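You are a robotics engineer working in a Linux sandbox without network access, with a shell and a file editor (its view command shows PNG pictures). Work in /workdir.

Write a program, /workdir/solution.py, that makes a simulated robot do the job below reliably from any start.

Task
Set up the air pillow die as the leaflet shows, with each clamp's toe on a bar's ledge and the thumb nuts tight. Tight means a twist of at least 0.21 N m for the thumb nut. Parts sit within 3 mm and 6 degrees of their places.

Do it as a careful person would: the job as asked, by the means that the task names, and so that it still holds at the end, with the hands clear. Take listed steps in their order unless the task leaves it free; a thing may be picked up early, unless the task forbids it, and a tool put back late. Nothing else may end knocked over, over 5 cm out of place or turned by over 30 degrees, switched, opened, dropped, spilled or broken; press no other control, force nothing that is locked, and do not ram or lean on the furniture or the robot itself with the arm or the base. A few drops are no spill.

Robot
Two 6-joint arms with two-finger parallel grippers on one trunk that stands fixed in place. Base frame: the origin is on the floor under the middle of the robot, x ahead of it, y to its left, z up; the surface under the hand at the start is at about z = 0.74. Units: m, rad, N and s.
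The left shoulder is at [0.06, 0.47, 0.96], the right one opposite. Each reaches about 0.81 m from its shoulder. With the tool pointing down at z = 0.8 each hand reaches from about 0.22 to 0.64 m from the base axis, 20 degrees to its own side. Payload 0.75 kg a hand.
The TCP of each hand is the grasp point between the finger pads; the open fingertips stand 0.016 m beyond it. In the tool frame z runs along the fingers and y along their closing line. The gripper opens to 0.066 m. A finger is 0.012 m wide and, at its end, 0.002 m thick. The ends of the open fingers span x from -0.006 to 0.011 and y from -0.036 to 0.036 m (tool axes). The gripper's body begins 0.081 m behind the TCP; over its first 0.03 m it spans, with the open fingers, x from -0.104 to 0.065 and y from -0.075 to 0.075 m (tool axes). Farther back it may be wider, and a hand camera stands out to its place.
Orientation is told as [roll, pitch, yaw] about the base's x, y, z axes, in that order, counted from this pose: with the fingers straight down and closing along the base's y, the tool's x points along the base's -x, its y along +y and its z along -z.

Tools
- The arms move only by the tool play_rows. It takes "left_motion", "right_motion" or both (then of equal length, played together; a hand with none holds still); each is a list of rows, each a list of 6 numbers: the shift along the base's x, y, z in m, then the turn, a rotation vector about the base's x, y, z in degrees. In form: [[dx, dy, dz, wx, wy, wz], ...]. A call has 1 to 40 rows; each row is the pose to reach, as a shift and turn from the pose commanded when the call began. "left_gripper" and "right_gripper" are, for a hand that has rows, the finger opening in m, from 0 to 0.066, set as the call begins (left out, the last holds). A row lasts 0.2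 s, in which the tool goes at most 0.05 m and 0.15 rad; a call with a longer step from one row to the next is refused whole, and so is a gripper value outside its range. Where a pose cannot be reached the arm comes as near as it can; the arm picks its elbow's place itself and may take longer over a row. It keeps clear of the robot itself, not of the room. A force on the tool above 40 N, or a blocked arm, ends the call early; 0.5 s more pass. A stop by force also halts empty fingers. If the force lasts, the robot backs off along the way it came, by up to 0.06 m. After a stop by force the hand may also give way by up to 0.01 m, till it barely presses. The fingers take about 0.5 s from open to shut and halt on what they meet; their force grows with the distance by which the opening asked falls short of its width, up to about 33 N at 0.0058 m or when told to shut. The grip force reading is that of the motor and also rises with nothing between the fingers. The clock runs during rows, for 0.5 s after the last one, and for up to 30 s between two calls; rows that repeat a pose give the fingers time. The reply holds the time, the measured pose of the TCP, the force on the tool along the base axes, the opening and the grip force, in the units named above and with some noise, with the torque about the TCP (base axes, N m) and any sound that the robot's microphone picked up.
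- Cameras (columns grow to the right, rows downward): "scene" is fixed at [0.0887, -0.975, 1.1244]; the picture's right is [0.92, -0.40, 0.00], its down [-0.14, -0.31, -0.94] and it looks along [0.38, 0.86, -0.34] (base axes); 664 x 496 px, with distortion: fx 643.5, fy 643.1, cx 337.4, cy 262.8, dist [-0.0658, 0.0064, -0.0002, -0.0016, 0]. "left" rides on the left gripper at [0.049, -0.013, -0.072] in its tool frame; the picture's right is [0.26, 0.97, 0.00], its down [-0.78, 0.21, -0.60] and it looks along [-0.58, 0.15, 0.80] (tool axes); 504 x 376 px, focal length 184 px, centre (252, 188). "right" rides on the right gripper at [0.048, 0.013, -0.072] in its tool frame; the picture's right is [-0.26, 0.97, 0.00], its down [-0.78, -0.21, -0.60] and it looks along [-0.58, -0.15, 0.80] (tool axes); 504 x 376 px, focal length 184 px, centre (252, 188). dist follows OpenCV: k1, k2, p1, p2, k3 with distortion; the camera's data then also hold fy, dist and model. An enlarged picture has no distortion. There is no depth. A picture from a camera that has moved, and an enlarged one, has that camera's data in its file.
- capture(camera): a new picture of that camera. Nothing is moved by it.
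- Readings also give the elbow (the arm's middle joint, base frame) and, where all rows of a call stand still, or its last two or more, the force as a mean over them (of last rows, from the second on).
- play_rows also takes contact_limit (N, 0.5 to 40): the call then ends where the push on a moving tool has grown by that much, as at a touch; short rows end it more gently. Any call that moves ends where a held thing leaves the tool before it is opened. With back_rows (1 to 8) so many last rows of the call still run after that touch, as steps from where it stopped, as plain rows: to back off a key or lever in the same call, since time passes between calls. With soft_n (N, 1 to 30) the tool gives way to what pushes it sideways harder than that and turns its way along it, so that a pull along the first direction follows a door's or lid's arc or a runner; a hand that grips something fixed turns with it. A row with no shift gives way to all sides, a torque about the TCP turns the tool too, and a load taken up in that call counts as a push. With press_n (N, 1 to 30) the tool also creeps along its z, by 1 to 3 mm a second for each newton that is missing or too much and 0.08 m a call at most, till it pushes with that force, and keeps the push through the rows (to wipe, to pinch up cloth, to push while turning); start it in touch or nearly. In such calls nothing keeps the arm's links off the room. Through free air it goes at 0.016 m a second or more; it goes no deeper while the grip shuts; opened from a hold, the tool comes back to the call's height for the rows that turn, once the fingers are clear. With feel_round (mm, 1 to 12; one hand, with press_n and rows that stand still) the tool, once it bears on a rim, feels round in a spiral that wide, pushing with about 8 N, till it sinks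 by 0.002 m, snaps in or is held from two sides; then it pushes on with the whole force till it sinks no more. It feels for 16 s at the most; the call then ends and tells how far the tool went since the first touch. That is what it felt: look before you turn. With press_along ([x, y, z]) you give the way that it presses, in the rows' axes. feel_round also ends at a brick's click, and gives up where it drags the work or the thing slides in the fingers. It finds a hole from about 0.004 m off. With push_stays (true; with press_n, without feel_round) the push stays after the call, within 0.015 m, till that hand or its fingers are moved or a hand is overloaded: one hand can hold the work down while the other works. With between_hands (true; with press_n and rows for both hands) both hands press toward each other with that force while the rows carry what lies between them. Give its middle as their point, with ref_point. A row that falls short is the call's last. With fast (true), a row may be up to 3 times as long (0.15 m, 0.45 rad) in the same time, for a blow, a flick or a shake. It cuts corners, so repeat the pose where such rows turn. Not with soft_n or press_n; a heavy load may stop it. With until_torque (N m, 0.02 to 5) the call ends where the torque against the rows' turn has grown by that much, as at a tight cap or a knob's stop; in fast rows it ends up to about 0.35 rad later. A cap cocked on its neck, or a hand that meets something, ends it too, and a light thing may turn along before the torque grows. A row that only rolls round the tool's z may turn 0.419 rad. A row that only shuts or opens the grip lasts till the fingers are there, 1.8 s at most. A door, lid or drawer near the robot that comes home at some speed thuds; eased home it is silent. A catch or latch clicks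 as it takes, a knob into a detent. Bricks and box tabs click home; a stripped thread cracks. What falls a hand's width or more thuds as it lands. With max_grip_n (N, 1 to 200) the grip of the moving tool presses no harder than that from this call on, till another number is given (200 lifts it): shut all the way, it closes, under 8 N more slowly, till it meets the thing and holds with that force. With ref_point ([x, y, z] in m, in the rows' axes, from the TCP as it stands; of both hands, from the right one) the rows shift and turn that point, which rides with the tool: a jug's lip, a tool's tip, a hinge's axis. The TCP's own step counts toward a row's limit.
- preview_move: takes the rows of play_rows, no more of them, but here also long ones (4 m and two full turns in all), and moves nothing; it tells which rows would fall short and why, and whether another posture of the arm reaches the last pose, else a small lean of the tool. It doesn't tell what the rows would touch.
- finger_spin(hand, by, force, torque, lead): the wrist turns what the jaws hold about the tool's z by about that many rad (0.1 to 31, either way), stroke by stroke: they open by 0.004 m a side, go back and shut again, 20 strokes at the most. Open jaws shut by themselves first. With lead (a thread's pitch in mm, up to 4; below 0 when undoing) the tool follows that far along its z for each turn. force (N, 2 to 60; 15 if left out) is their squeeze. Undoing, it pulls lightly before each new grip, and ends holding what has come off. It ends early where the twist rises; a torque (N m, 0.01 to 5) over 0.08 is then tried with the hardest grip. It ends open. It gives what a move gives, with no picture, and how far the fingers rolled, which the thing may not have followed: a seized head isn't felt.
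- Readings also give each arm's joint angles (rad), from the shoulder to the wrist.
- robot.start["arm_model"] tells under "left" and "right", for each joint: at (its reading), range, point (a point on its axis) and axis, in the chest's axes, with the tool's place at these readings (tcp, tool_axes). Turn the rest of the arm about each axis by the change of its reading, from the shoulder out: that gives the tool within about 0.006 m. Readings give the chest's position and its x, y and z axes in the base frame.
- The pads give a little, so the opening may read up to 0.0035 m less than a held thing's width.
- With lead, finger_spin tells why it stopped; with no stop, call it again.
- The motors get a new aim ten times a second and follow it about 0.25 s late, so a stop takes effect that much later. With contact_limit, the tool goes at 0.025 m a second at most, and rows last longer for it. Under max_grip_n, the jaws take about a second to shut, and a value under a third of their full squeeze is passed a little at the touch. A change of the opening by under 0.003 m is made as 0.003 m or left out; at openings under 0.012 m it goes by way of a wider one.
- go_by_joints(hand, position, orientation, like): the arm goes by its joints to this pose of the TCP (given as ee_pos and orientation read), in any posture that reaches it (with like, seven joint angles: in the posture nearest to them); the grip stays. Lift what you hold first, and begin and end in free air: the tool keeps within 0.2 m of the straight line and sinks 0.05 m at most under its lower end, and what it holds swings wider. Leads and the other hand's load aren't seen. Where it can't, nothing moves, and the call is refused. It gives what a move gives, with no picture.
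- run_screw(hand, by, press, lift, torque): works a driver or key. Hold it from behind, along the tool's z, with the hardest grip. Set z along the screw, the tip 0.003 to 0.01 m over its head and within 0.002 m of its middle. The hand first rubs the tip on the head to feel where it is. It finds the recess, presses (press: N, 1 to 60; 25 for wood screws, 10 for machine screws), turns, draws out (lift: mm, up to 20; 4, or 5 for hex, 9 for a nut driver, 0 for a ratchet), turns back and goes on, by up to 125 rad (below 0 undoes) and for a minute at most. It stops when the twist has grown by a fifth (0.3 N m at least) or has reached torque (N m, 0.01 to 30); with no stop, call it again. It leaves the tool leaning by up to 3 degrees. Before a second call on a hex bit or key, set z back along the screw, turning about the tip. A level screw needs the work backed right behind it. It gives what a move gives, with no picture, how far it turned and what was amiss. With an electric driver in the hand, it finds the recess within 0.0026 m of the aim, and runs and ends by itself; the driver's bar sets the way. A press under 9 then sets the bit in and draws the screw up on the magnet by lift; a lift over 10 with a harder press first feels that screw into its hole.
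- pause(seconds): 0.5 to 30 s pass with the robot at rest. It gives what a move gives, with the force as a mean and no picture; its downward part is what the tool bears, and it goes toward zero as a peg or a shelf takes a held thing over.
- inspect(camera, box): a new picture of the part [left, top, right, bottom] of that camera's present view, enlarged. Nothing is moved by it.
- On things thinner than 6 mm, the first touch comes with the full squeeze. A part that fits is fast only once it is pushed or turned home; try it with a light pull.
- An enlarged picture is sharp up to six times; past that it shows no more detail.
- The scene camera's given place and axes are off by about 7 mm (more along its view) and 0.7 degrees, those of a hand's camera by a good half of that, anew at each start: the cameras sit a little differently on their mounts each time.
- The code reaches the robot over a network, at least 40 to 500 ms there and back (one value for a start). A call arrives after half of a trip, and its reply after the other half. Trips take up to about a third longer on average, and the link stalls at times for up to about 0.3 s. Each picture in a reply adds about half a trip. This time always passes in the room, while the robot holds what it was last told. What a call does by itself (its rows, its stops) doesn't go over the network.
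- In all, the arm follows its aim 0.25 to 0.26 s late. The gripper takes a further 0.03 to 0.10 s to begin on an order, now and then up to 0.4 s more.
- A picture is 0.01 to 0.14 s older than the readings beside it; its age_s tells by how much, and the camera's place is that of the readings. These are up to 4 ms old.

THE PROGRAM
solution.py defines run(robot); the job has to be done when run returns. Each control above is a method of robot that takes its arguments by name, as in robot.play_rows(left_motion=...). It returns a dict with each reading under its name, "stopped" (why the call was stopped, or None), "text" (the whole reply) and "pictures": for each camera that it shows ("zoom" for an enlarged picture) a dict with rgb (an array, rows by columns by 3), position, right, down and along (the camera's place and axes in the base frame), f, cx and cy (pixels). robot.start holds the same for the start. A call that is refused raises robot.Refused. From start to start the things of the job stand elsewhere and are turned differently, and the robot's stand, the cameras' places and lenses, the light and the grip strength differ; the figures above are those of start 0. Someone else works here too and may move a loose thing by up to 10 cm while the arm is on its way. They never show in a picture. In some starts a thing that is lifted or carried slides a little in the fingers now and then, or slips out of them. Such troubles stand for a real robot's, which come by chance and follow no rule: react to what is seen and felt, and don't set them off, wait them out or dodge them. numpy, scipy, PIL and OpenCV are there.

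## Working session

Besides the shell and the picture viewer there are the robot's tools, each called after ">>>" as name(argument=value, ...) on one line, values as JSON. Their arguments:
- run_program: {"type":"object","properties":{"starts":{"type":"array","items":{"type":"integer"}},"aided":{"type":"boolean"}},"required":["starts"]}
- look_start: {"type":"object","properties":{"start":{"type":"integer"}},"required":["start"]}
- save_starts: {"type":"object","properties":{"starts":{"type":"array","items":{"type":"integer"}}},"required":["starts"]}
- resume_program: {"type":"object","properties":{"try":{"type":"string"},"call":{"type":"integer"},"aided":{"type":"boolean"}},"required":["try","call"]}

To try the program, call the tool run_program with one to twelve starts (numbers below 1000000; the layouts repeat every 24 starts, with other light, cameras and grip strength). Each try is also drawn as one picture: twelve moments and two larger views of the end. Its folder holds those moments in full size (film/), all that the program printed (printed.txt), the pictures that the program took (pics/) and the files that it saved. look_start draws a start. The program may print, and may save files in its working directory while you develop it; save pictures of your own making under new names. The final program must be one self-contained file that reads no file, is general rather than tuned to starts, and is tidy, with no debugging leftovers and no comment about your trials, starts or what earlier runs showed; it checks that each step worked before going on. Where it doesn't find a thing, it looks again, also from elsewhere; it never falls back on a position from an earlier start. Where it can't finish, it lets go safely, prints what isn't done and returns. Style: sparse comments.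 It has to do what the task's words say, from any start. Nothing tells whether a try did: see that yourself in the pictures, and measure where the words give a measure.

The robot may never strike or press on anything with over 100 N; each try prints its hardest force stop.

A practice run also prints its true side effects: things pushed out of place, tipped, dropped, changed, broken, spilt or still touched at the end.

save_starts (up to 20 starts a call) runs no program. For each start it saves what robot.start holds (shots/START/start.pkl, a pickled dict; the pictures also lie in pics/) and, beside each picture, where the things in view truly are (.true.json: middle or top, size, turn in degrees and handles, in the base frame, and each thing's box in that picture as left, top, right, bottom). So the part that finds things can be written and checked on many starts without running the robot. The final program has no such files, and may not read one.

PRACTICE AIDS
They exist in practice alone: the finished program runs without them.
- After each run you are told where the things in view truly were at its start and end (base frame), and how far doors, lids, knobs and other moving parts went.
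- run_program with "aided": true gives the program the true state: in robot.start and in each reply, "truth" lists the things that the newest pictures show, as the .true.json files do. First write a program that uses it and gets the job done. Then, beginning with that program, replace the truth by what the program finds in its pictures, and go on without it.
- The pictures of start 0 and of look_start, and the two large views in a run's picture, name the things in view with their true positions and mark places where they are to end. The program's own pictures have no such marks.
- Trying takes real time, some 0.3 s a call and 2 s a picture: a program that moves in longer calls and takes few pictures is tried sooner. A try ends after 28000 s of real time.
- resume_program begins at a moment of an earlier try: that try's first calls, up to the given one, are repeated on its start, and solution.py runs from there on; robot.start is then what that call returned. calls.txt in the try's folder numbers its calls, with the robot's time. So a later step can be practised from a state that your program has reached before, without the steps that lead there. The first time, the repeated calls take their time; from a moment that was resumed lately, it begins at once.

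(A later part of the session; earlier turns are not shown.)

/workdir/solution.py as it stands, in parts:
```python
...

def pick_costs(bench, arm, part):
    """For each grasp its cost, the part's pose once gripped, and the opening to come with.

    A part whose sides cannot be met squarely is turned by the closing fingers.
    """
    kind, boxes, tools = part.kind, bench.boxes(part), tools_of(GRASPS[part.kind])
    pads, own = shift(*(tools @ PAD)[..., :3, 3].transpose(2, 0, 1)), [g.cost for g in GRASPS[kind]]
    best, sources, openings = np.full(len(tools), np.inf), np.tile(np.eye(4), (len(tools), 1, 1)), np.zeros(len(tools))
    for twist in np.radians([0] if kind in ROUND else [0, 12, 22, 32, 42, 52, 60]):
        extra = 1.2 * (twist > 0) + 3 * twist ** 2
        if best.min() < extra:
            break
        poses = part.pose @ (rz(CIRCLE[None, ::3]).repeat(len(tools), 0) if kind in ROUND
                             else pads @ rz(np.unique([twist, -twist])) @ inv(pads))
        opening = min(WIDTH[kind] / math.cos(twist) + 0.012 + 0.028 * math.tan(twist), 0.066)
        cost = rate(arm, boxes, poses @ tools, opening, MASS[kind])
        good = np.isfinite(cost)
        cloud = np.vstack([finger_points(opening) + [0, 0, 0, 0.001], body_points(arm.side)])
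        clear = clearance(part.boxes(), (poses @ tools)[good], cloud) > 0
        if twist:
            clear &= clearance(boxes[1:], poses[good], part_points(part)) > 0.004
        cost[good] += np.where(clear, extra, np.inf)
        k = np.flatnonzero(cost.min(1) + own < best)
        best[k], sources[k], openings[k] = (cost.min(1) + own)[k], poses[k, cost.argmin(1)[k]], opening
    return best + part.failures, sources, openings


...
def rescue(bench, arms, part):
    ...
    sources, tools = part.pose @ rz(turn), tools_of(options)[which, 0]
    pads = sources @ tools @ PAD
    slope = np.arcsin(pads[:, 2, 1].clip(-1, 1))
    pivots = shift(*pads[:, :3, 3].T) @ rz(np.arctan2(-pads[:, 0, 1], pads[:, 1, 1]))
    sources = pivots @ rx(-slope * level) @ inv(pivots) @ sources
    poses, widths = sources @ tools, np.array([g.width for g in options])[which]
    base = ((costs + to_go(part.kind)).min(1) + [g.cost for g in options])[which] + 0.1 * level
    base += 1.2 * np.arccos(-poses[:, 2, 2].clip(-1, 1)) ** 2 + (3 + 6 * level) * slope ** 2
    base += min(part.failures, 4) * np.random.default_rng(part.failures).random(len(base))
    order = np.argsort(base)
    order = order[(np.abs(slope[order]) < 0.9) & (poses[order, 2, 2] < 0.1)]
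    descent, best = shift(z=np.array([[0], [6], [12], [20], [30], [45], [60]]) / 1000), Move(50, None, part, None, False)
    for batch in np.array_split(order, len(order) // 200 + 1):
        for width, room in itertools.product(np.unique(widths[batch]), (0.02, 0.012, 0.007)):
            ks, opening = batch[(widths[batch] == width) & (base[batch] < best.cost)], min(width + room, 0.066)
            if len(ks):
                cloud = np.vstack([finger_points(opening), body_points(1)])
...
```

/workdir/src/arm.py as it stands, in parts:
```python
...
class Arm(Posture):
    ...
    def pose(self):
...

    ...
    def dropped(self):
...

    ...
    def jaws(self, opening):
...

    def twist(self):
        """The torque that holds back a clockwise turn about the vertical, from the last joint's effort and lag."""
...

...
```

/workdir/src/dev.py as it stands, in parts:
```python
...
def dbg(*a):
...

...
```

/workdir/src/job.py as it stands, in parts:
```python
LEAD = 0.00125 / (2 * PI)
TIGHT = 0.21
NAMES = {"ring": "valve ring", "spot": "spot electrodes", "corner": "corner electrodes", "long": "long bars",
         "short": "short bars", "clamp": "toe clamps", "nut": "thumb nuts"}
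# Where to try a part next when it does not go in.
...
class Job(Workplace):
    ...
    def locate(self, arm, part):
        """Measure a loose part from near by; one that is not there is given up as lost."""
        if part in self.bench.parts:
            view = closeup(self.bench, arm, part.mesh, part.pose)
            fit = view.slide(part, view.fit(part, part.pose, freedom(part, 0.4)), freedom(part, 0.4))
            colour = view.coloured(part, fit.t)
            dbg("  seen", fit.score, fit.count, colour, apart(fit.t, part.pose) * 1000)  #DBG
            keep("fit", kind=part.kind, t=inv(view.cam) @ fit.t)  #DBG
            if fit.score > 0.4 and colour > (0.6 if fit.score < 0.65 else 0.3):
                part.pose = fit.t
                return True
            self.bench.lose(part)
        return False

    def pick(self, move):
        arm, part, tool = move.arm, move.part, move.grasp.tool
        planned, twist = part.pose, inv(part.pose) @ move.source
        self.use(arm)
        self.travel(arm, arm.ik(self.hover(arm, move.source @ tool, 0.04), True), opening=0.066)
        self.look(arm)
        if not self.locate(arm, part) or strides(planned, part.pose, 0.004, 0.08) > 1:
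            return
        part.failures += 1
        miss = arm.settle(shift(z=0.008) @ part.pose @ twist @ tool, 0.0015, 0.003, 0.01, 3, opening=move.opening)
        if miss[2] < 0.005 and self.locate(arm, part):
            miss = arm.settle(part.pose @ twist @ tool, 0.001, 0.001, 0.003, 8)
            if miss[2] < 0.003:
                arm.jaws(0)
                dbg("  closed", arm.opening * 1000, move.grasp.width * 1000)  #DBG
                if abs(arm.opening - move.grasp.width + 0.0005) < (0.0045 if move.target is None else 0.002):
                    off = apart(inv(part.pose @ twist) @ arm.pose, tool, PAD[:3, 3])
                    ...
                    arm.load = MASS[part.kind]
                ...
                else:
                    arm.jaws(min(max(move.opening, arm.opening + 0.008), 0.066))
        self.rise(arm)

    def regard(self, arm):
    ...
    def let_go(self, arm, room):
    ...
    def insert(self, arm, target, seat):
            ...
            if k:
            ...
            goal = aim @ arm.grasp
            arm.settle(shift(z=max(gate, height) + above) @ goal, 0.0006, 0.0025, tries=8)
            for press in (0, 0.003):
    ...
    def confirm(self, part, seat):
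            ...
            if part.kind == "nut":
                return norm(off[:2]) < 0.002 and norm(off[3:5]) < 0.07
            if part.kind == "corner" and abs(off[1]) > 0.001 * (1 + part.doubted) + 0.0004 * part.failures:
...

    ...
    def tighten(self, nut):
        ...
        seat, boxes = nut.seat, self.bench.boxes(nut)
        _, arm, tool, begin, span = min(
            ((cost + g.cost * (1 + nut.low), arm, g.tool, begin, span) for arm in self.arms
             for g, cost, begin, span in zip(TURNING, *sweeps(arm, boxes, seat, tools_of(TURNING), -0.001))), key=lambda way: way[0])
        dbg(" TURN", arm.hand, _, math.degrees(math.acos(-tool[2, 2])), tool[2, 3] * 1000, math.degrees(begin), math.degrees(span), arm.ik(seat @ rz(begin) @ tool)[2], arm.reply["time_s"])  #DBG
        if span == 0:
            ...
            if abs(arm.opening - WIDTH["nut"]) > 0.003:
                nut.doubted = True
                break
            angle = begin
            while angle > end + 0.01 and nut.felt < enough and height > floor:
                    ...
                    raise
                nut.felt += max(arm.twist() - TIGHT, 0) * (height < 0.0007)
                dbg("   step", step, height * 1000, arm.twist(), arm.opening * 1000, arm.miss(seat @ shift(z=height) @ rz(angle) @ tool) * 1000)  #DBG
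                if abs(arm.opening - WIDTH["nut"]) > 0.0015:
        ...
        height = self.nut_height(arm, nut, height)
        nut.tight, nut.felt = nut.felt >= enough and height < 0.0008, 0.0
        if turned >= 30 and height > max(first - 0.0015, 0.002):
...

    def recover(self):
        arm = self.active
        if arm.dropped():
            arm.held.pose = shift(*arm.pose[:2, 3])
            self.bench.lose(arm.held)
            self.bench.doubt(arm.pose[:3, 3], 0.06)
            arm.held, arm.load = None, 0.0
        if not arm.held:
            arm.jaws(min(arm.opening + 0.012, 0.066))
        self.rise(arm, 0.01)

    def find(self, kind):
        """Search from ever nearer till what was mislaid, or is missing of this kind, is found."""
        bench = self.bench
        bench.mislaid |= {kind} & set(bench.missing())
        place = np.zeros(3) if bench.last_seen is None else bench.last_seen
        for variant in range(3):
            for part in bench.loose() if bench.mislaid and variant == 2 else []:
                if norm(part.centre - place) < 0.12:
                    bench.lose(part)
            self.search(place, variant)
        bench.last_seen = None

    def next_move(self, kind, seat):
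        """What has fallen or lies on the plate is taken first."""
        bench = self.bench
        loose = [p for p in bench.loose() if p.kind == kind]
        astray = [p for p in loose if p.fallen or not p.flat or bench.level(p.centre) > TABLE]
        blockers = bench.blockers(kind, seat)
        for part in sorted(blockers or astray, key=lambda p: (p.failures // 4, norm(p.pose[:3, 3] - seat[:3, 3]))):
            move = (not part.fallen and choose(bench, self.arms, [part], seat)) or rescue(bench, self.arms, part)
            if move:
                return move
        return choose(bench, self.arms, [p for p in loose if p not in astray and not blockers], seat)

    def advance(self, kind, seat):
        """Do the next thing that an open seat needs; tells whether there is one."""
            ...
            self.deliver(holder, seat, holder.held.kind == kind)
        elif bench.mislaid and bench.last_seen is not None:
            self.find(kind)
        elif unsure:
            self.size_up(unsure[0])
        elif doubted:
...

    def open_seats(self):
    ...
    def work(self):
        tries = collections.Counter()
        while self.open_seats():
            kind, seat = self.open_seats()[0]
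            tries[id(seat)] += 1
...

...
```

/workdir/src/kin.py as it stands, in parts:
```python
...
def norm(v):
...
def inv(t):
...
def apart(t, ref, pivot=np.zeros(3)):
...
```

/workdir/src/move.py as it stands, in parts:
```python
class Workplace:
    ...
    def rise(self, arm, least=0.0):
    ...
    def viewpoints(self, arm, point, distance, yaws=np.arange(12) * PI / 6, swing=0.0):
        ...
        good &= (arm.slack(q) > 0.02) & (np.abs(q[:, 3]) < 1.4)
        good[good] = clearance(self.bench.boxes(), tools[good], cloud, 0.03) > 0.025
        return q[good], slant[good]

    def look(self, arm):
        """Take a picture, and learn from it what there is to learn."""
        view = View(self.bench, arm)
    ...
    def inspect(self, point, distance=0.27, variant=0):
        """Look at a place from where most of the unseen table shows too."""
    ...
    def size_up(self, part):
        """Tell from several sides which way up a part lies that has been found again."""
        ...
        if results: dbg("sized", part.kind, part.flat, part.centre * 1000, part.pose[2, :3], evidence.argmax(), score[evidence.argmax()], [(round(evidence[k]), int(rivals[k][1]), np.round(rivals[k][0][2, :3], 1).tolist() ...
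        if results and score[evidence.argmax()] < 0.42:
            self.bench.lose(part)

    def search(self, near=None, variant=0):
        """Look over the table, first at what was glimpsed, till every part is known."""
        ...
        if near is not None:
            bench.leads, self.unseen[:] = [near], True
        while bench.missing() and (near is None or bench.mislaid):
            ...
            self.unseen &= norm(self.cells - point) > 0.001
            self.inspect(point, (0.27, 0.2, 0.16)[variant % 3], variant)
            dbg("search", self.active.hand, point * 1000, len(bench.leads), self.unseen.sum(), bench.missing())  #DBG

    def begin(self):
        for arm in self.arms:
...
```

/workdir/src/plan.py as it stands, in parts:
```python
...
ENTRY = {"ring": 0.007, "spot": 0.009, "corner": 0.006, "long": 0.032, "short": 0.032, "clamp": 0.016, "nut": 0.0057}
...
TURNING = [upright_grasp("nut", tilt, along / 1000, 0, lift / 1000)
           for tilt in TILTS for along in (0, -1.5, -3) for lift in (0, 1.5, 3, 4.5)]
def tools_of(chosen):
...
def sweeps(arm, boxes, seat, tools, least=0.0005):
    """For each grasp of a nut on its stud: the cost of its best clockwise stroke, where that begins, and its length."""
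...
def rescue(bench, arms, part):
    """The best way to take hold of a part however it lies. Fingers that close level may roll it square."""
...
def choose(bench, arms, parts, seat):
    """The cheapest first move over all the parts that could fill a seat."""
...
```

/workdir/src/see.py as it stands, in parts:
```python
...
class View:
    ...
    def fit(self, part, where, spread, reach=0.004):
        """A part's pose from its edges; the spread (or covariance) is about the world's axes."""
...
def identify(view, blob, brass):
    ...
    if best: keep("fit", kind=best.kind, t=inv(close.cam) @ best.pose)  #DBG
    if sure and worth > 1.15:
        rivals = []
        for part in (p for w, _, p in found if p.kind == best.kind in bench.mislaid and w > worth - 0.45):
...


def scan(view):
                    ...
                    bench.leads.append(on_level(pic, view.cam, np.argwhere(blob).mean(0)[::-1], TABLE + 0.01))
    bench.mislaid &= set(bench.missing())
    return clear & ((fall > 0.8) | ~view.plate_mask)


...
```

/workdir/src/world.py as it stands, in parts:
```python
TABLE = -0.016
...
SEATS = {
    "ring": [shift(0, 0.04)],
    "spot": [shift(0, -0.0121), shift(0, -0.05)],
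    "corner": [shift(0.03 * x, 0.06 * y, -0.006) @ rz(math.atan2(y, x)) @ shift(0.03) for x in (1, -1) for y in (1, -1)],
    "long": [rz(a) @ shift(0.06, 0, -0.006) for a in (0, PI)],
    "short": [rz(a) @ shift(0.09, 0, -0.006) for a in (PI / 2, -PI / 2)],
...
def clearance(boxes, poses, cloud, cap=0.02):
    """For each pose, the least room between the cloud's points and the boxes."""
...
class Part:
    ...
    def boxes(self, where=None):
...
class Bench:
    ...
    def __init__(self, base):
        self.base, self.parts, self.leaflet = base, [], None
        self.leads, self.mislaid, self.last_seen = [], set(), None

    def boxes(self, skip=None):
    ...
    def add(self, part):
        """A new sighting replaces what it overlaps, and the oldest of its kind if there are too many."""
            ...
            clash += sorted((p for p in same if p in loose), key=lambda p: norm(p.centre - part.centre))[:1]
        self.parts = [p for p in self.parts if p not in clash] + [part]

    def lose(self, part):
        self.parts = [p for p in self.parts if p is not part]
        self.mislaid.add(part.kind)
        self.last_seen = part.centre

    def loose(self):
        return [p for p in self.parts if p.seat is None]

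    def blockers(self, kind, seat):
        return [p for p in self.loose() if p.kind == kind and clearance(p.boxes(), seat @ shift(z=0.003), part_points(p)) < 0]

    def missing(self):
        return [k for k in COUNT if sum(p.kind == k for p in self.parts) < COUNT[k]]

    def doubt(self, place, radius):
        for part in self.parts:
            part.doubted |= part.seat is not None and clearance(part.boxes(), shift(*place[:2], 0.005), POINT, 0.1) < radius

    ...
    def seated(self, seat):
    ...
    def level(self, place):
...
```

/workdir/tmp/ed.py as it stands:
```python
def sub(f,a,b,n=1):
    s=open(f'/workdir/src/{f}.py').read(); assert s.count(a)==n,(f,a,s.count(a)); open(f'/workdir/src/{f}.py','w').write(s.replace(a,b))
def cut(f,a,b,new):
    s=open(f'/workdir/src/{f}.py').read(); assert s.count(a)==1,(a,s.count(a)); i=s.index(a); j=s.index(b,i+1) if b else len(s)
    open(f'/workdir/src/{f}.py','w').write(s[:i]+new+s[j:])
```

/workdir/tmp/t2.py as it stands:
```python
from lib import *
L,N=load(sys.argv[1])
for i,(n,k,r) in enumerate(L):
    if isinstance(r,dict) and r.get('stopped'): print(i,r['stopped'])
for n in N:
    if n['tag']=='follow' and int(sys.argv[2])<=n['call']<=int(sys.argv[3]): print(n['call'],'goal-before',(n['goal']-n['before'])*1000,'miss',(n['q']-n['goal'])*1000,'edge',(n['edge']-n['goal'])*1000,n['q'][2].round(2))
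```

```bash
cd /workdir; cp old/src_pre033/plan.py src/plan.py; cd tmp; python t2.py 032_start142 903 927 | grep -v stopped | sed 's/  */ /g' | cut -c1-210
```

```text
903 goal-before [ 575.92 597.28 -1185.24 -158.02 -401.88 1589.59] miss [ 2.27 7.87 -20.2 -5.09 15.06 10.24] edge [ 1.38 -5.87 -20.1 0.43 -5.32 2.9 ] 0.71
906 goal-before [ -2.46 29.26 24.3 27.53 -51.67 -38.99] miss [ 2.01 3.36 -8.43 -3.12 2.71 2.62] edge [-3.08 -7.86 -3.29 5.83 -7.26 -4.32] 0.73
907 goal-before [-2.01 -3.36 8.43 3.12 -2.71 -2.62] miss [ 0.83 2.17 7.45 9.38 -0.49 -9.72] edge [ -3.08 -42.38 -1.29 6.6 -7.94 -4.98] 0.75
908 goal-before [-0.83 -2.17 -7.45 -9.38 0.49 9.72] miss [ 0.71 3.43 2.46 -2.81 -3.57 -0.32] edge [ -3.08 -8.7 -17.99 1.68 -7.94 0.9 ] 0.74
909 goal-before [-0.71 -3.43 -2.46 2.81 3.57 0.32] miss [ 1.09 1.22 6.07 -6.27 -4.89 4.55] edge [ -3.08 -9.56 -18.6 4.6 -7.05 -4.98] 0.75
910 goal-before [-1.09 -1.22 -6.07 6.27 4.56 -4.55] miss [ 0.39 0.42 4.89 1.91 0.37 -3.11] edge [ -3.08 -9.56 -20.12 6.17 3.05 -6.12] 0.74
911 goal-before [ 0. 0. -4.89 -1.91 0. 3.11] miss [ 0.05 1.29 -4.45 5.63 -4.21 -5.46] edge [ -1.13 -26.29 -21.34 2.38 -2.04 0.98] 0.73
912 goal-before [ 0. -1.71 4.45 -5.63 4.18 5.46] miss [ 0.31 0.89 4.88 6.77 -0.15 -7.48] edge [ -1.13 -42.92 -3.16 2.38 2.96 2.34] 0.74
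913 goal-before [-0.75 -0.89 -4.88 -6.77 0. 7.48] miss [-1.56 -1.65 -6.24 2.49 -2.32 -3.86] edge [ -3.08 -42.92 -20.23 0.69 -2.03 4.21] 0.73
915 goal-before [ 0. -52.03 0.59 -28.77 44.05 39.22] miss [ 0.51 8.97 6.26 -0.12 -4.99 -1.12] edge [ -1.13 -42.82 -18.77 0.11 2.94 5.18] 0.75
918 goal-before [ 1.23 11.6 -35.13 -20.53 13.47 22.87] miss [-1.26 -0.04 -9.26 -0.53 4.19 0.76] edge [ 0.81 -9.67 -18.8 0.11 4.18 5.46] 0.7
921 goal-before [ 1.89 35.87 15.44 18.14 -43.15 -23.21] miss [-2.35 2.47 -7.28 -0.71 2.72 1.86] edge [ 0.81 -9.68 -4.39 5.67 -7.07 -5.34] 0.71
922 goal-before [ 2.35 -2.47 7.28 0.71 -2.72 -1.86] miss [ 0.35 -0.25 19.83 13.56 -17.75 -15.9 ] edge [ 0.81 -45.03 -2.58 5.84 -7.75 -5.8 ] 0.73
923 goal-before [ 0. 0.25 -19.83 -13.56 17.75 15.9 ] miss [ 0.97 -5.94 24.67 0.03 -13.03 -2.74] edge [ -1.13 -10.3 -16.7 0.2 3.18 5.27] 0.74
924 goal-before [ -1.32 5.94 -24.67 -0.03 13.03 2.74] miss [ 0.4 -5.02 -3.19 2.84 4.93 0. ] edge [ -3.08 -8.82 -18.7 5.84 5.18 -5.8 ] 0.71
925 goal-before [ 0. 5.02 3.19 -2.84 -4.93 0. ] miss [ 0.47 2.7 1.15 -3.98 -1.93 6.71] edge [-1.13 -7.56 -4.58 0.19 -7.75 0.08] 0.71
926 goal-before [ -0.64 13.79 -3.44 11.55 -10.37 -17.12] miss [ 0.23 -6.15 1.11 0.54 -2.7 -2.98] edge [ -3.08 -8.25 -17.86 5.12 -7.25 -5.8 ] 0.71
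927 goal-before [-0.58 11.85 -2.28 1.94 -0.86 0. ] miss [ 0.21 -7.63 -3.73 0.21 -2.69 2.29] edge [ -3.08 -8.25 -17.85 5.12 -7.24 0.08] 0.71
```

```bash
cd /workdir; N=7000 python tmp/sh.py 032_start125 355 680 step grip search lower inhand seen closed along
```

```text
[359] placed 0.77 0.78 [0.11 -0.16 -0.01 3.38 2.42 -2.62] 
[359] MOVE long ('left', True, (6.6), 43, 0.01, 0) [-154 187 0.1] [60 0. -6.] 639  [368] PUT True 4.44 [0.51 0. 0.98 0. -157 0.]  [397] across 1 [0.49 -0.29] 2.37 2.92 [-2.35 -0.28 -1.49]  [403] dip 1 [0.77 62 17 0.66 -56 16] [-0.19 0.03 0.14 -0.75 -3.87 -1.88]  [412] down 0 6.0 [0.28 -0.48 -0.28] [418] tuck [-0.59 -0.56 0.18 [423] placed 0.81 0.75 [0.02 1.03 0.11 0.8 -7.72 8.11] [426]idNone [427]idNone [430]idNone [431]idNone [432] placed 0.86 0.67 [0.19 2.56 0.91 -0.06 -1.39 92] [435]idNone [436]idNone [437]idNone [440]idNone [441]idNone [442]idNone [443] placed 0.91 0.92 [0.5 -1.32 0.52 1.28 -3.33 -31] 
[443] MOVE corner ('left', True, (1.8), 18, 0.01, 0) [49 82 10] [51 81 -6.] 775  [456] PUT True 0.33 [0. 0. 0. 0. 0. 0.]  [465] down 0 6.0 [0.5 -0.02 0.44] [471] placed 0.74 0.73 [0.02 1.02 0.11 -0.12 -0.34 5.59] 
[471] MOVE long ('left', True, (9.3), 31, 0.01, -42) [186 328 -0.71] [-60 0. -6.] 824  [525] PUT True 0.3 [0. 0. 0. 0. 0. 0.]  [631] across -1 [0.62 0.73] 0.29 0.31 [1.25 -0.26 -1.83]  [635] slid long 0.6 0.66 [0.12 -8.1 0.19 21 -2.96 -6.09]  [635] dip -1 [1.88 48 21 0.21 -70 18] [-6.9 0.58 5.2 -13 30 -7.61]  [638] PUT False 2.15 (array([-44, 226, -16]), array([0., 0., 1.]))  [650] placed 0.9 0.9 [0.28 -0.55 0.11 2.74 1.99 -0.] [655] placed 0.88 0.88 [-0.52 0.01 -0.4 0.6 -0.19 0.] [660] placed 0.74 0.73 [0.41 -0.22 0.33 4.26 -3.68 -11] [660] slid corner 0.74 0.92 [-0.43 -4.69 0.5 -2.96 1.72 -154]  [663]idNone [666]idNone [667] placed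 0.94 0.94 [0.5 -0.11 0.36 -0.67 -0.64 -3.29] 
[667] MOVE corner ('left', True, (1.6), 0, 0.01, 0) [-47 84 10] [-51 81 -6.] 1317  [677] PUT True 0.31 [0. 0. 0. 0. 0. 0.] 
```

```bash
cd /workdir; grep -h "TURN\|height\|UPSET" runs/032_start133/dbg.txt | awk '{ if ($2=="height") printf "%s h%s/%s ", $1, $5, $9; else print "\n" $0 }' | cut -c1-420 | head -24; echo; awk -F'[][]' '$2>=1129 && $2<=1160' runs/032_start133/dbg.txt | cut -c1-130 | grep -v settle | head -30
```

```text
[180] UPSET stopped in row 9 (right hand): the held thing left the tool; the commanded pose is now the measured one

[1129]  TURN left 5.99 46.0 23.3 344.0 46.0 0.62 1462.9
[1133] h5.28/1.73 [1169] h4.52/2.07 [1195] h4.04/3.54 [1225] h2.9/2.05 [1252] h2.4/2.59 [1277] h1.96/2.28 [1307] h1.14/3.36 
[1310]  TURN left 7.72 46.0 21.8 344.0 42.0 0.62 1811.1
[1313] h1.48/1.37 [1347] h0.73/2.1 [1379] h0.67/0.46 [1425] h0.16/0.42 [1452] h0.28/2.98 
[1457]  TURN left 7.72 46.0 21.8 344.0 42.0 0.62 1995.6
[1460] h0.39/0.14 [1519] h0.0/-0.2 [1566] h0.0/-0.39 [1570] h0/-0.01 
[1575]  TURN left 7.73 46.0 21.8 344.0 42.0 0.62 2139.8
[1578] h-0.08/0.06 [1637] h0.0/-0.59 [1641] h0/-0.22 
[1646]  TURN left 7.73 46.0 21.8 344.0 42.0 0.62 2227.6
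[1649] h-0.32/0.02 [1688] h0.0/0.14 
[1693]  TURN left 7.73 46.0 21.8 344.0 42.0 0.61 2287.2
[1696] h0.04/-0.3 [1712] h0/-0.29 
[1717]  TURN left 7.73 46.0 21.8 344.0 42.0 0.61 2319.9
[1720] h-0.21/-0.43 [1736] h0/-0.13 
[1741]  TURN left 7.75 46.0 23.3 342.0 42.0 0.65 2352.4
[1744] h-0.28/0.17 [1781] h0.0/-0.4 [1820] h0.0/-0.16 [1848] h0.0/-0.28 [1877] h0.0/1.57 [1908] h0.0/-0.04 [1936] h0.0/-0.07 [1965] h0.0/0.59 [1991] h0.0/2.37 [2016] h0.0/-0.22 [2045] h0.0/-0.19 [2076] h0.0/2.65 [2104] h0.0/2.29 [2132] h0.0/1.2 [2164] h0.0/1.97 [2190] h0.0/1.55 [2236] h0.0/1.76 [2242] h0.0/3.68 
[2293]  TURN left 1.26 0.0 20.7 24.0 304.0 0.94 3044.4
[2297] h4.16/4.11 [2309] h3.05/3.32 [2318] h2.26/1.91 [2325] h0.9/3. 
[2328]  TURN left 1.17 0.0 19.2 22.0 250.0 0.94 3128.2
[2332] h0.98/0.7 [2374] h0.0/0.18 [2398] h0.0/-0.39 
[2421]  TURN left 1.64 0.0 20.7 276.0 308.0 0.74 3232.1

[1129]   placed 0.71 0.71 235 [-0.44 -0.11  5.28 -2.01  4.01  0.03] [-0.44 -0.1   5.27 -1.77  4.02  0.14] 0.99
[1129]  TURN left 5.99 46.0 23.3 344.0 46.0 0.62 1462.9
[1133]   height 0.72 239 5.28 [-0.02 -0.    5.16  1.73  5.34  0.04]
[1136]   grip 26.9 0.03 0.0 [ 0.57  0.03 -0.27 -2.11 -2.7   1.7 ]
[1137]    step 0.8 5.0 -0.04 26.9 [ -0.08  -0.07   0.35   8.62  -1.79 -10.89]
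[1146]   grip 26.5 -0.06 0.8 [-0.13  0.21 -0.83 -2.14  4.88 -1.41]
[1147]    step 0.8 4.84 -0.04 26.2 [ -0.37   0.19  -0.6    9.68   2.09 -10.57]
[1154]   grip 26.9 -0.18 1.61 [ 0.34  0.09 -0.53  0.75  3.03 -8.67]
[1155]    step 0.8 4.68 -0.04 26.9 [ 0.17 -0.49 -0.59  2.87  3.04 -8.98]
```

```bash
cd /workdir; awk -F'[][]' '$2>=1425 && $2<=2242' runs/032_start133/dbg.txt | grep -v settle | awk '{ if ($2=="step") printf "s(%s,%s) ", $5,$6; else if ($2=="grip") printf "\n%s G%s/%s ", $1,$3,$4; else if ($2=="height") printf " H%s", $5; else printf "\n%s", substr($0,1,110) }' | head -70
```

```text
 H0.16
[1426] G26.9/0.02 s(0.1,26.9) s(-0.06,26.9) s(-0.2,26.9) s(-0.12,26.9) s(-0.24,26.9) s(0.04,26.9) s(-0.23,26.9) s(-0.21,26.9) 
[1449] G0.0/-0.03  H0.28
[1457]   placed 0.74 0.75 147 [ 0.67 -1.15  0.39 20.93 -2.59 -0.  ] [  0.83  -0.99   0.31  33.39 -13.86   0.02
[1457]  TURN left 7.72 46.0 21.8 344.0 42.0 0.62 1995.6 H0.39
[1473] G25.8/-0.09 s(0.05,25.8) s(-0.1,25.8) s(-0.23,25.8) s(-0.29,25.8) s(-0.33,25.8) s(-0.08,25.8) s(-0.19,25.8) s(-0.0,25.8) 
[1496] G26.5/-0.04 s(-0.11,26.2) s(-0.06,26.2) s(-0.06,26.2) s(-0.04,26.2) s(-0.26,26.2) s(-0.19,26.2) s(-0.06,26.2) s(-0.01,26.2)  H0.0
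[1520] G26.2/-0.13 s(-0.08,26.2) s(-0.14,26.2) s(-0.31,26.2) s(-0.08,26.2) s(-0.08,26.2) s(-0.27,26.2) s(0.05,26.2) s(-0.09,26.2) 
[1543] G26.2/-0.2 s(-0.06,26.2) s(-0.13,26.2) s(-0.15,26.2) s(-0.05,26.2) s(-0.11,26.2) s(0.15,26.2) s(0.27,26.5) s(0.26,26.5)  H0.0
[1567] G0.0/-0.14  H0
[1575]   placed 0.74 0.75 147 [-0.15  0.47 -0.08  7.01  0.97  0.01] [-0.01  0.3  -0.41  1.11 -0.88 -0.05] 0.14
[1575]  TURN left 7.73 46.0 21.8 344.0 42.0 0.62 2139.8 H-0.08
[1591] G26.2/-0.18 s(0.2,26.2) s(0.32,26.2) s(0.32,26.2) s(-0.07,26.9) s(0.04,26.9) s(0.11,26.5) s(-0.01,26.2) s(-0.08,26.2) 
[1614] G26.2/-0.02 s(-0.14,26.2) s(-0.03,26.2) s(0.28,26.2) s(-0.22,26.9) s(-0.0,26.9) s(0.11,26.5) s(-0.1,26.2) s(0.03,26.2)  H0.0
[1638] G0.0/0.03  H0
[1646]   placed 0.73 0.75 145 [ 1.01 -1.26 -0.32 17.16 -7.5  -0.01] [  1.13  -1.21  -0.65  24.3  -13.95   0.06
[1646]  TURN left 7.73 46.0 21.8 344.0 42.0 0.62 2227.6 H-0.32
[1662] G26.5/-0.11 s(-0.02,26.2) s(0.11,26.2) s(0.22,26.2) s(-0.15,26.9) s(-0.05,26.9) s(-0.1,26.5) s(0.16,26.2) s(0.06,26.2) 
[1685] G0.0/-0.02  H0.0
[1693]   placed 0.72 0.73 147 [ 0.88 -1.48  0.04  9.01  3.31 -0.01] [ 0.98 -1.47 -0.31 13.07 -0.36  0.03] 0.15
[1693]  TURN left 7.73 46.0 21.8 344.0 42.0 0.61 2287.2 H0.04
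[1709] G0.0/0.07  H0
[1717]   placed 0.73 0.76 153 [ 1.   -1.36 -0.21 12.31 -6.83 -0.  ] [  1.06  -1.17  -0.24  26.11 -11.41  -0.03
[1717]  TURN left 7.73 46.0 21.8 344.0 42.0 0.61 2319.9 H-0.21
[1733] G0.0/-0.07  H0
[1741]   placed 0.73 0.75 153 [ 1.05 -1.18 -0.28 11.82 -6.12  0.  ] [  1.33  -1.05  -0.44  23.75 -24.39  -0.03
[1741]  TURN left 7.75 46.0 23.3 342.0 42.0 0.65 2352.4 H-0.28
[1753] G26.9/-0.13 s(-0.17,26.5) s(-0.0,26.2) s(0.3,26.5) s(0.1,26.9) s(0.03,26.9) s(-0.01,26.5) s(0.01,26.2) s(0.06,26.2) 
[1769] G26.9/-0.04 s(0.02,26.5) s(0.03,26.2) s(0.23,26.5) s(0.04,26.9) s(0.06,26.9) s(-0.15,26.5) s(0.07,26.2) s(0.02,26.2)  H0.0
[1782] G26.9/-0.1 s(-0.14,26.5) s(-0.0,26.2) s(0.13,26.5) s(0.09,26.9) s(0.04,26.9) s(-0.15,26.5) s(0.07,26.2) s(0.13,26.2) 
[1801] G26.9/-0.04 s(-0.04,26.5) s(0.12,26.2) s(0.19,26.5) s(0.1,26.9) s(0.01,26.9) s(-0.01,26.9) s(-0.01,26.2) s(0.12,26.2)  H0.0
[1821] G26.9/-0.02 s(-0.04,26.5) s(0.12,26.2) s(0.26,26.2) s(0.19,26.9) s(0.06,26.9) s(-0.05,26.9) s(0.04,26.2) s(0.11,26.2) 
[1835] G26.9/0.05 s(-0.01,26.5) s(-0.01,26.2) s(0.08,26.2) s(0.1,26.9) s(0.12,26.9) s(0.04,26.9) s(0.04,26.5) s(0.03,26.2)  H0.0
[1849] G26.9/0.02 s(-0.2,26.5) s(0.08,26.2) s(-0.01,26.2) s(0.07,26.5) s(0.05,26.9) s(-0.02,26.9) s(0.06,26.5) s(0.07,26.2) 
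[1864] G26.9/-0.01 s(0.06,26.9) s(0.04,26.2) s(0.04,26.2) s(0.07,26.5) s(0.06,26.9) s(-0.02,26.9) s(-0.05,26.5) s(0.15,26.2)  H0.0
[1878] G26.9/0.03 s(0.02,26.9) s(0.05,26.2) s(0.15,26.2) s(0.03,26.5) s(0.17,26.9) s(0.1,26.9) s(-0.04,26.2) s(0.02,26.2) 
[1893] G26.9/0.14 s(-0.03,26.9) s(-0.01,26.2) s(0.08,26.2) s(0.13,26.5) s(0.08,26.9) s(0.01,26.9) s(-0.0,26.5) s(-0.04,26.2)  H0.0
[1909] G26.9/-0.11 s(0.06,26.9) s(-0.1,26.2) s(0.08,26.2) s(0.16,26.5) s(0.19,26.9) s(0.07,26.9) s(-0.14,26.5) s(-0.08,26.2) 
[1922] G26.9/-0.04 s(0.15,26.9) s(-0.01,26.2) s(0.16,26.2) s(0.19,26.5) s(0.08,26.9) s(0.08,26.9) s(-0.12,26.5) s(-0.05,26.5)  H0.0
[1937] G26.9/-0.04 s(0.1,26.9) s(-0.05,26.5) s(0.02,26.2) s(0.24,26.5) s(0.18,26.9) s(-0.02,26.9) s(-0.09,26.5) s(-0.14,26.5) 
[1950] G26.9/0.04 s(0.19,26.9) s(-0.08,26.5) s(0.06,26.2) s(0.21,26.5) s(0.19,26.9) s(0.11,26.9) s(0.0,26.5) s(0.02,26.5)  H0.0
[1966] G26.9/-0.03 s(0.13,26.9) s(-0.06,26.5) s(0.1,26.2) s(0.18,26.5) s(0.18,26.9) s(-0.02,26.9) s(-0.06,26.5) s(-0.0,26.5) 
[1979] G26.9/0.02 s(0.12,26.9) s(0.05,26.5) s(-0.1,26.2) s(0.18,26.5) s(0.01,26.9) s(0.13,26.9) s(-0.06,26.5) s(0.04,26.5)  H0.0
[1992] G26.9/-0.02 s(0.14,26.9) s(-0.04,26.5) s(-0.04,26.2) s(0.16,26.5) s(0.13,26.9) s(0.15,26.9) s(0.02,26.9) s(-0.22,26.5) 
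[2004] G26.9/0.01 s(0.2,26.9) s(-0.12,26.5) s(0.11,26.2) s(0.21,26.2) s(0.11,26.9) s(0.12,26.9) s(0.06,26.5) s(-0.21,26.5)  H0.0
[2017] G26.9/-0.1 s(0.18,26.9) s(-0.17,26.5) s(-0.05,26.2) s(0.12,26.5) s(0.18,26.9) s(0.04,26.9) s(0.04,26.9) s(-0.12,26.5) 
[2030] G26.9/-0.01 s(0.12,26.9) s(-0.16,26.5) s(0.01,26.2) s(0.06,26.2) s(0.24,26.9) s(0.14,26.9) s(0.01,26.9) s(-0.07,26.5)  H0.0
[2046] G26.9/0.02 s(0.12,26.9) s(-0.11,26.5) s(-0.16,26.2) s(0.14,26.2) s(0.17,26.9) s(0.18,26.9) s(0.0,26.9) s(-0.15,26.5) 
[2064] G26.9/-0.03 s(0.17,26.9) s(-0.19,26.5) s(-0.14,26.2) s(0.05,26.2) s(0.2,26.9) s(-0.01,26.9) s(0.05,26.9) s(-0.09,26.5)  H0.0
[2077] G26.9/-0.07 s(0.19,26.9) s(-0.14,26.9) s(-0.14,26.2) s(0.02,26.2) s(0.16,26.9) s(0.17,26.9) s(0.03,26.9) s(-0.1,26.5) 
[2089] G26.9/0.0 s(0.11,26.9) s(-0.15,26.5) s(-0.18,26.2) s(0.07,26.2) s(0.01,26.5) s(0.05,26.9) s(0.12,26.9) s(-0.02,26.5)  H0.0
[2105] G26.9/-0.0 s(0.2,26.9) s(-0.09,26.5) s(-0.08,26.2) s(0.04,26.2) s(0.09,26.5) s(0.01,26.9) s(-0.01,26.9) s(-0.06,26.5) 
[2117] G26.9/-0.02 s(0.05,26.9) s(-0.08,26.9) s(-0.11,26.2) s(-0.0,26.2) s(0.07,26.5) s(0.05,26.9) s(0.04,26.9) s(-0.17,26.5)  H0.0
[2133] G26.9/0.03 s(0.17,26.9) s(0.06,26.9) s(-0.09,26.2) s(0.05,26.2) s(0.21,26.9) s(0.1,26.9) s(-0.04,26.9) s(-0.07,26.5) 
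[2148] G26.9/-0.02 s(0.06,26.9) s(-0.09,26.9) s(-0.09,26.2) s(-0.05,26.2) s(0.2,26.5) s(-0.04,26.9) s(-0.03,26.9) s(-0.11,26.9)  H0.0
[2165] G26.5/0.04 s(0.1,26.9) s(-0.11,26.5) s(-0.24,26.2) s(0.01,26.2) s(0.17,26.5) s(-0.05,26.9) s(-0.1,26.9) s(-0.12,26.9) 
[2178] G26.9/0.1 s(0.23,26.9) s(-0.04,26.9) s(-0.19,26.2) s(-0.03,26.2) s(0.01,26.5) s(0.08,26.9) s(-0.04,26.9) s(-0.04,26.9)  H0.0
[2191] G26.5/-0.13 s(0.14,26.9) s(0.03,26.9) s(-0.22,26.2) s(-0.0,26.2) s(0.12,26.5) s(-0.05,26.9) s(0.01,26.9) s(-0.09,26.9) 
[2213] G26.5/0.16 s(0.17,26.9) s(0.03,26.9) s(-0.33,26.2) s(-0.06,26.2) s(0.08,26.5) s(-0.1,26.9) s(-0.14,26.9) s(-0.26,26.9)  H0.0
[2237] G26.9/0.11 s(0.52,26.9)  H0.0
[2242] MOVE nut ('right', False, np.float64(2.5), 18, 0.027, 18) [  86.87 -271.44   -8.85] [  0. 132.  10.] 29
```

```bash
cd /workdir; cat > tmp/edit2.py <<'EOF'
from ed import *
# bench
sub('world','self.leads, self.mislaid, self.last_seen = [], set(), None','self.leads, self.ghosts, self.mislaid, self.last_seen, self.sought = [], [], set(), np.zeros(3), True')
cut('world','        self.parts = [p for p in self.parts if p not in clash] + [part]','    def loose(self):','''        self.parts = [p for p in self.parts if p not in clash] + [part]
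        self.mislaid &= set(self.missing())

    def lose(self, part, real=True):
        self.parts, self.sought = [p for p in self.parts if p is not part], False
        self.mislaid.add(part.kind)
        if real:
            self.last_seen = part.centre
        else:
            self.ghosts.append(part.centre)

    def presume(self, part, reach):
        """Take an upright part this near an open seat to be in it, till a look tells otherwise."""
        for seat in SEATS[part.kind]:
            if not self.seated(seat) and not part.fallen and norm(apart(part.pose, seat)[:3]) < reach:
                part.seat, part.doubted = seat, True
        return part.seat is not None

''')
sub('see','''    bench.mislaid &= set(bench.missing())
    return clear''','''    return clear''')
sub('see','''    if sure and worth > 1.15:
''','''    if sure and worth > 1.15 + 0.25 * any(norm(best.centre - place) < 0.015 for place in bench.ghosts):
''')
# move
sub('move','''        if results and score[evidence.argmax()] < 0.42:
            self.bench.lose(part)
''','''        if results and score[evidence.argmax()] > 0.42:
            self.bench.presume(part, 0.012)
        else:
            self.bench.lose(part, False)
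''')
sub('move','def search(self, near=None, variant=0):','def search(self, near=None, variant=0, radius=2.0):')
sub('move','bench.leads, self.unseen[:] = [near], True','bench.leads, self.unseen = [near], norm(self.cells - near) < radius')
sub('move','''            self.inspect(point, (0.27, 0.2, 0.16)[variant % 3], variant)
''','''            self.inspect(point, (0.27, 0.2, 0.16)[variant % 3], variant)
            for part in [p for p in bench.parts if p.rivals]:
                self.size_up(part)
''')
sub('move','''        good[good] = clearance(self.bench.boxes(), tools[good], cloud, 0.03) > 0.025
        return q[good], slant[good]
''','''        good[good] = clearance(self.bench.boxes(), tools[good], cloud, 0.03) > 0.025
        bent = good & (q[:, 2] > arm.chain.bend + 0.4)
        good = bent if bent.any() else good
        return q[good], slant[good]
''')
# job
sub('job','''            if fit.score > 0.4 and colour > (0.6 if fit.score < 0.65 else 0.3):
''','''            mirroring = self.bench.level(part.centre) > TABLE
            if fit.score > 0.4 and colour > 0.6 or fit.score > 0.62 and (colour > 0.3 or mirroring):
''')
sub('job','''                else:
                    arm.jaws(min(max(move.opening, arm.opening + 0.008), 0.066))
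''','''                else:
                    if arm.opening < 0.003 and part.failures > 2:
                        self.bench.lose(part)
                    arm.jaws(min(max(move.opening, arm.opening + 0.008), 0.066))
''')
sub('job','0.0006, 0.0025, tries=8)','0.0006, 0.0025, tries=14)')
sub('job','return norm(off[:2]) < 0.002 and norm(off[3:5]) < 0.07','return norm(off[:2]) < 0.0035 and norm(off[3:5]) < 0.1')
cut('job','        _, arm, tool, begin, span = min(','        dbg(" TURN"','''        luck = min(nut.failures, 3) * np.random.default_rng(nut.failures).random(len(TURNING))
        _, arm, tool, begin, span = min(
            ((cost + g.cost * (1 + nut.low), arm, g.tool, begin, span) for arm in self.arms
             for g, cost, begin, span in zip(TURNING, *sweeps(arm, boxes, seat, tools_of(TURNING), -0.001) + [luck, 0, 0])),
            key=lambda way: way[0])
''')
sub('job','''                nut.doubted = True
                break
''','''                nut.doubted, nut.failures = True, nut.failures + 1
                break
''')
sub('job','''                nut.felt += max(arm.twist() - TIGHT, 0) * (height < 0.0007)
''','''                # Turning on past the thread's end can only be the fingers skidding at full squeeze.
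                nut.felt += max(arm.twist() - TIGHT, 0) * (height < 0.0007) + 0.035 * step * (height == 0)
''')
sub('job','nut.tight, nut.felt = nut.felt >= enough and height < 0.0008, 0.0','nut.felt *= height < 0.0008\n        nut.tight = nut.felt >= enough')
cut('job','    def recover(self):','    def next_move(self','''    def recover(self):
        arm, bench, part = self.active, self.bench, self.active.held
        if part:
            part.pose = arm.pose @ inv(arm.grasp)
            if arm.dropped():
                arm.held, arm.load = None, 0.0
                bench.doubt(part.centre, 0.06)
                if bench.presume(part, 0.025):
                    bench.parts.append(part)
                else:
                    part.pose[2, 3] = 0
                    bench.lose(part)
            elif part.kind == "nut" and bench.presume(part, ENTRY["nut"] + 0.0025):
                # The thread may have taken it already.
                self.let_go(arm, 0.0085)
        if not arm.held:
            arm.jaws(min(arm.opening + 0.012, 0.066))
        self.rise(arm, 0.01)

    def find(self, kind):
        """Search from ever nearer till what was mislaid, or is missing of this kind, is found."""
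        bench = self.bench
        bench.mislaid |= {kind} & set(bench.missing())
        place = bench.last_seen
        for variant, radius in ((0, 2), (1, 0.16), (2, 0.16), (4, 2), (5, 2)):
            for part in bench.loose() if bench.mislaid and variant == 4 else []:
                if norm(part.centre - place) < 0.12:
                    bench.lose(part)
            self.search(place, variant, radius)
        bench.sought = True

''')
sub('job','elif bench.mislaid and bench.last_seen is not None:','elif bench.mislaid and not bench.sought:')
sub('job','''                self.find(kind)
                return any(p.rivals for p in bench.parts) or self.next_move(kind, seat) is not None
''','''                for part in [p for p in bench.loose() if p.kind == kind]:
                    bench.lose(part)
                self.find(kind)
                return bool(bench.seated(seat) or self.next_move(kind, seat))
''')
sub('job','''        for part in sorted(blockers or astray, key=lambda p: (p.failures // 4, norm(p.pose[:3, 3] - seat[:3, 3]))):
            move = (not part.fallen and choose(bench, self.arms, [part], seat)) or rescue(bench, self.arms, part)
            if move:
                return move
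        return choose(bench, self.arms, [p for p in loose if p not in astray and not blockers], seat)
''','''        for part in sorted(blockers or astray, key=lambda p: (p.failures // 4, norm(p.pose[:3, 3] - seat[:3, 3]))):
            move = (not part.fallen and choose(bench, self.arms, [part], seat)) or rescue(bench, self.arms, part)
            if move:
                return move
        others = [p for p in loose if p not in astray and not blockers]
        return choose(bench, self.arms, others, seat) or next(filter(None, (rescue(bench, self.arms, p) for p in others)), None)
''')
sub('job','''        while self.open_seats():
''','''        while self.open_seats() and self.active.reply["time_s"] < PATIENCE:
''')
sub('job','TIGHT = 0.21\n','TIGHT = 0.21\nPATIENCE = 9000\n')
EOF
cd tmp; python edit2.py; cd ..; sed -n 93,133p src/plan.py; grep -n "last_seen\|sought" src/*.py | grep -v state | cut -c1-160
```

```text
def releases(kind):
    """Poses about its seat in which a part may be let go, to drop home from there, and what each costs."""
    if kind in BARS:
        lean = np.radians([0, 3, -3, 6, -6, 9, -9, 12, -12, -15, -18])
        poses = shift(0.003, 0, 0.003 * (lean != 0) + 0.009 * np.abs(np.sin(lean))) @ ry(lean) @ shift(-0.003, 0, -0.003 * (lean != 0))
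        return poses, 0.5 * (lean != 0) + 40 * lean ** 2
    if kind == "clamp":
        height, lean, yaw = np.array([(0, 0, 0), (2.5, 0, 0), (7, 0, 0), (12, 0, 0)] + [
            (h, s * a, s * y) for s in (1, -1) for h, a, y in
            ((7, 6, 0), (12, 6, 0), (7, 0, 12), (7, 0, 18), (12, 0, 12), (12, 0, 16), (12, 0, 20), (12, 0, 25))]).T
        lean, yaw = np.radians([lean, yaw])
        return shift(z=height / 1000) @ rz(yaw) @ rx(lean), 0.12 * height + 4 * np.abs(lean) + 2 * (yaw != 0) + np.abs(yaw)
    return rz(CIRCLE[::3] if kind in ROUND else np.zeros(1)), 0.0


def sweeps(arm, boxes, seat, tools, least=0.0005):
    """For each grasp of a nut on its stud: the cost of its best clockwise stroke, where that begins, and its length."""
    poses = seat @ rz(CIRCLE) @ tools
    cost = rate(arm, boxes, poses, WIDTH["nut"] + 0.008, least=least)
    roll = arm.ik(poses)[..., 5]
    cost[np.abs(roll - np.roll(roll, 1, 1)) > 1] = np.inf
    worst, best, out = cost, np.full(len(cost), np.inf), np.zeros((2, len(cost)))
    for k in range(1, len(CIRCLE)):
        worst = np.maximum(worst, np.roll(cost, k, 1))
        total = worst.min(1) + 2 / CIRCLE[k]
        better = (total < best) & (k > 4)
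        best[better], out[0, better], out[1, better] = total[better], CIRCLE[worst.argmin(1)][better], CIRCLE[k]
    return best, *out


def seat_costs(arm, boxes, kind, seat, tools, least=0.0005):
    """For each grasp its cost at a seat, and the pose in which the part is let go."""
    if kind == "nut":
        seat = seat @ shift(z=ENTRY[kind] - 0.0005)
        cost, begin, _ = sweeps(arm, boxes, seat, tools, least)
        return cost / 2, seat @ rz(begin)
    poses, extra = releases(kind)
    cost = rate(arm, boxes, seat @ poses @ tools, WIDTH[kind] + 0.005, MASS[kind], least) + extra
    return cost.min(1), seat @ poses[cost.argmin(1)]


src/e11.py:56:        job.bench.mislaid, job.bench.last_seen = set(), None
src/job.py:423:        place = bench.last_seen
src/job.py:429:        bench.sought = True
src/job.py:451:        elif bench.mislaid and not bench.sought:
src/world.py:148:        self.leads, self.ghosts, self.mislaid, self.last_seen, self.sought = [], [], set(), np.zeros(3), True
src/world.py:167:        self.parts, self.sought = [p for p in self.parts if p is not part], False
src/world.py:170:            self.last_seen = part.centre
```

```bash
cd /workdir; cat > tmp/edit3.py <<'EOF'
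from ed import *
cut('world','    def presume(self','    def loose(self):','''    def presume(self, part, side, up):
        """Take an upright part this near an open seat to be in it, till a look tells otherwise."""
        for seat in SEATS[part.kind]:
            off = apart(part.pose, seat)
            if not self.seated(seat) and not part.fallen and norm(off[:2]) < side and off[2] < up:
                part.seat, part.doubted = seat, True
        return part.seat is not None

''')
sub('move','presume(part, 0.012)','presume(part, 0.012, 0.012)')
sub('job','presume(part, 0.025)','presume(part, 0.012, 0.06)')
sub('job','presume(part, ENTRY["nut"] + 0.0025)','presume(part, 0.0035, ENTRY["nut"] + 0.0025)')
cut('job','        _, arm, tool, begin, span = min(','        dbg(" TURN"','''        own = np.array([g.cost for g in TURNING]) * (1 + nut.low) + luck(nut, len(TURNING))
        _, arm, tool, begin, span = min(
            ((cost + extra, arm, g.tool, begin, span) for arm in self.arms
             for g, extra, cost, begin, span in zip(TURNING, own, *sweeps(arm, boxes, seat, tools_of(TURNING), -0.001))),
            key=lambda way: way[0])
''')
sub('job','''        luck = min(nut.failures, 3) * np.random.default_rng(nut.failures).random(len(TURNING))
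''','')
sub('plan','base += min(part.failures, 4) * np.random.default_rng(part.failures).random(len(base))','base += luck(part, len(base))')
sub('plan','''def pick_costs(''','''def luck(part, count):
    """Costs that shuffle the choice of a grasp after each failure."""
    return min(part.failures, 4) * np.random.default_rng(part.failures).random(count)


def pick_costs(''')
sub('e11','job.bench.mislaid, job.bench.last_seen = set(), None','job.bench.mislaid, job.bench.sought = set(), True')
EOF
cd tmp; python edit3.py; cd ..; cat build.py; python build.py job; python -m pyflakes solution.py 2>/dev/null | head; python -c "import solution"; cat tmp/fake.py | head -50
```

```text
import sys,re
final='--final' in sys.argv
names=[a for a in sys.argv[1:] if not a.startswith('--')]
BASE=open('/workdir/src/ORDER').read().split()
text=''.join(open(f'/workdir/src/{n}.py').read() for n in BASE+names+([] if final else ['dev']))
if final: text=''.join(l for l in text.splitlines(True) if '#DBG' not in l)
open('/workdir/solution.py','w').write(text)
compile(text,'solution.py','exec'); print(len(text.splitlines()),'lines')
2345 lines
"""Replay a run's log against the current solution.py (as long as calls agree)."""
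import sys,pickle,cv2,numpy as np,importlib.util
class Stop(BaseException): pass
class Replay:
    class Refused(Exception): pass
    def __init__(self,run,upto=10**9,strict=False):
        self.L=pickle.load(open(f'/workdir/runs/{run}/log.pkl','rb')); self.start=self.L[0][2]; self.i=0; self.upto=upto; self.strict=strict
    def __getattr__(self,name):
        def call(**k):
            self.i+=1
            if self.i>=len(self.L) or self.i>self.upto: raise Stop('end')
            n,kk,r=self.L[self.i]
            if n!=name: raise Stop(f'diverged at {self.i}: {name} vs {n}')
            if isinstance(r,str): raise self.Refused(r)
            r=dict(r)
            if r.get('pictures'): r['pictures']={c:{**p,'rgb':cv2.imdecode(p['rgb'],1)} for c,p in r['pictures'].items()}
            return r
        return call
def replay(run,path=None,upto=10**9,hook=None):
    spec=importlib.util.spec_from_file_location('sol',path or f'/workdir/runs/{run}/solution.py'); m=importlib.util.module_from_spec(spec); spec.loader.exec_module(m)
    if hook: hook(m)
    try: m.run(Replay(run,upto))
    except Stop as e:
        print('stopped:',e); tb=e.__traceback__; fr=[]
        while tb: fr.append(tb.tb_frame); tb=tb.tb_next
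        m.FRAMES={f.f_code.co_name:f.f_locals for f in fr}
    return m
if __name__=='__main__': replay(sys.argv[1],sys.argv[2] if len(sys.argv)>2 else None)
```

```bash
cd /workdir; cp -r src old/src_run033
```

```text
(no output)
```

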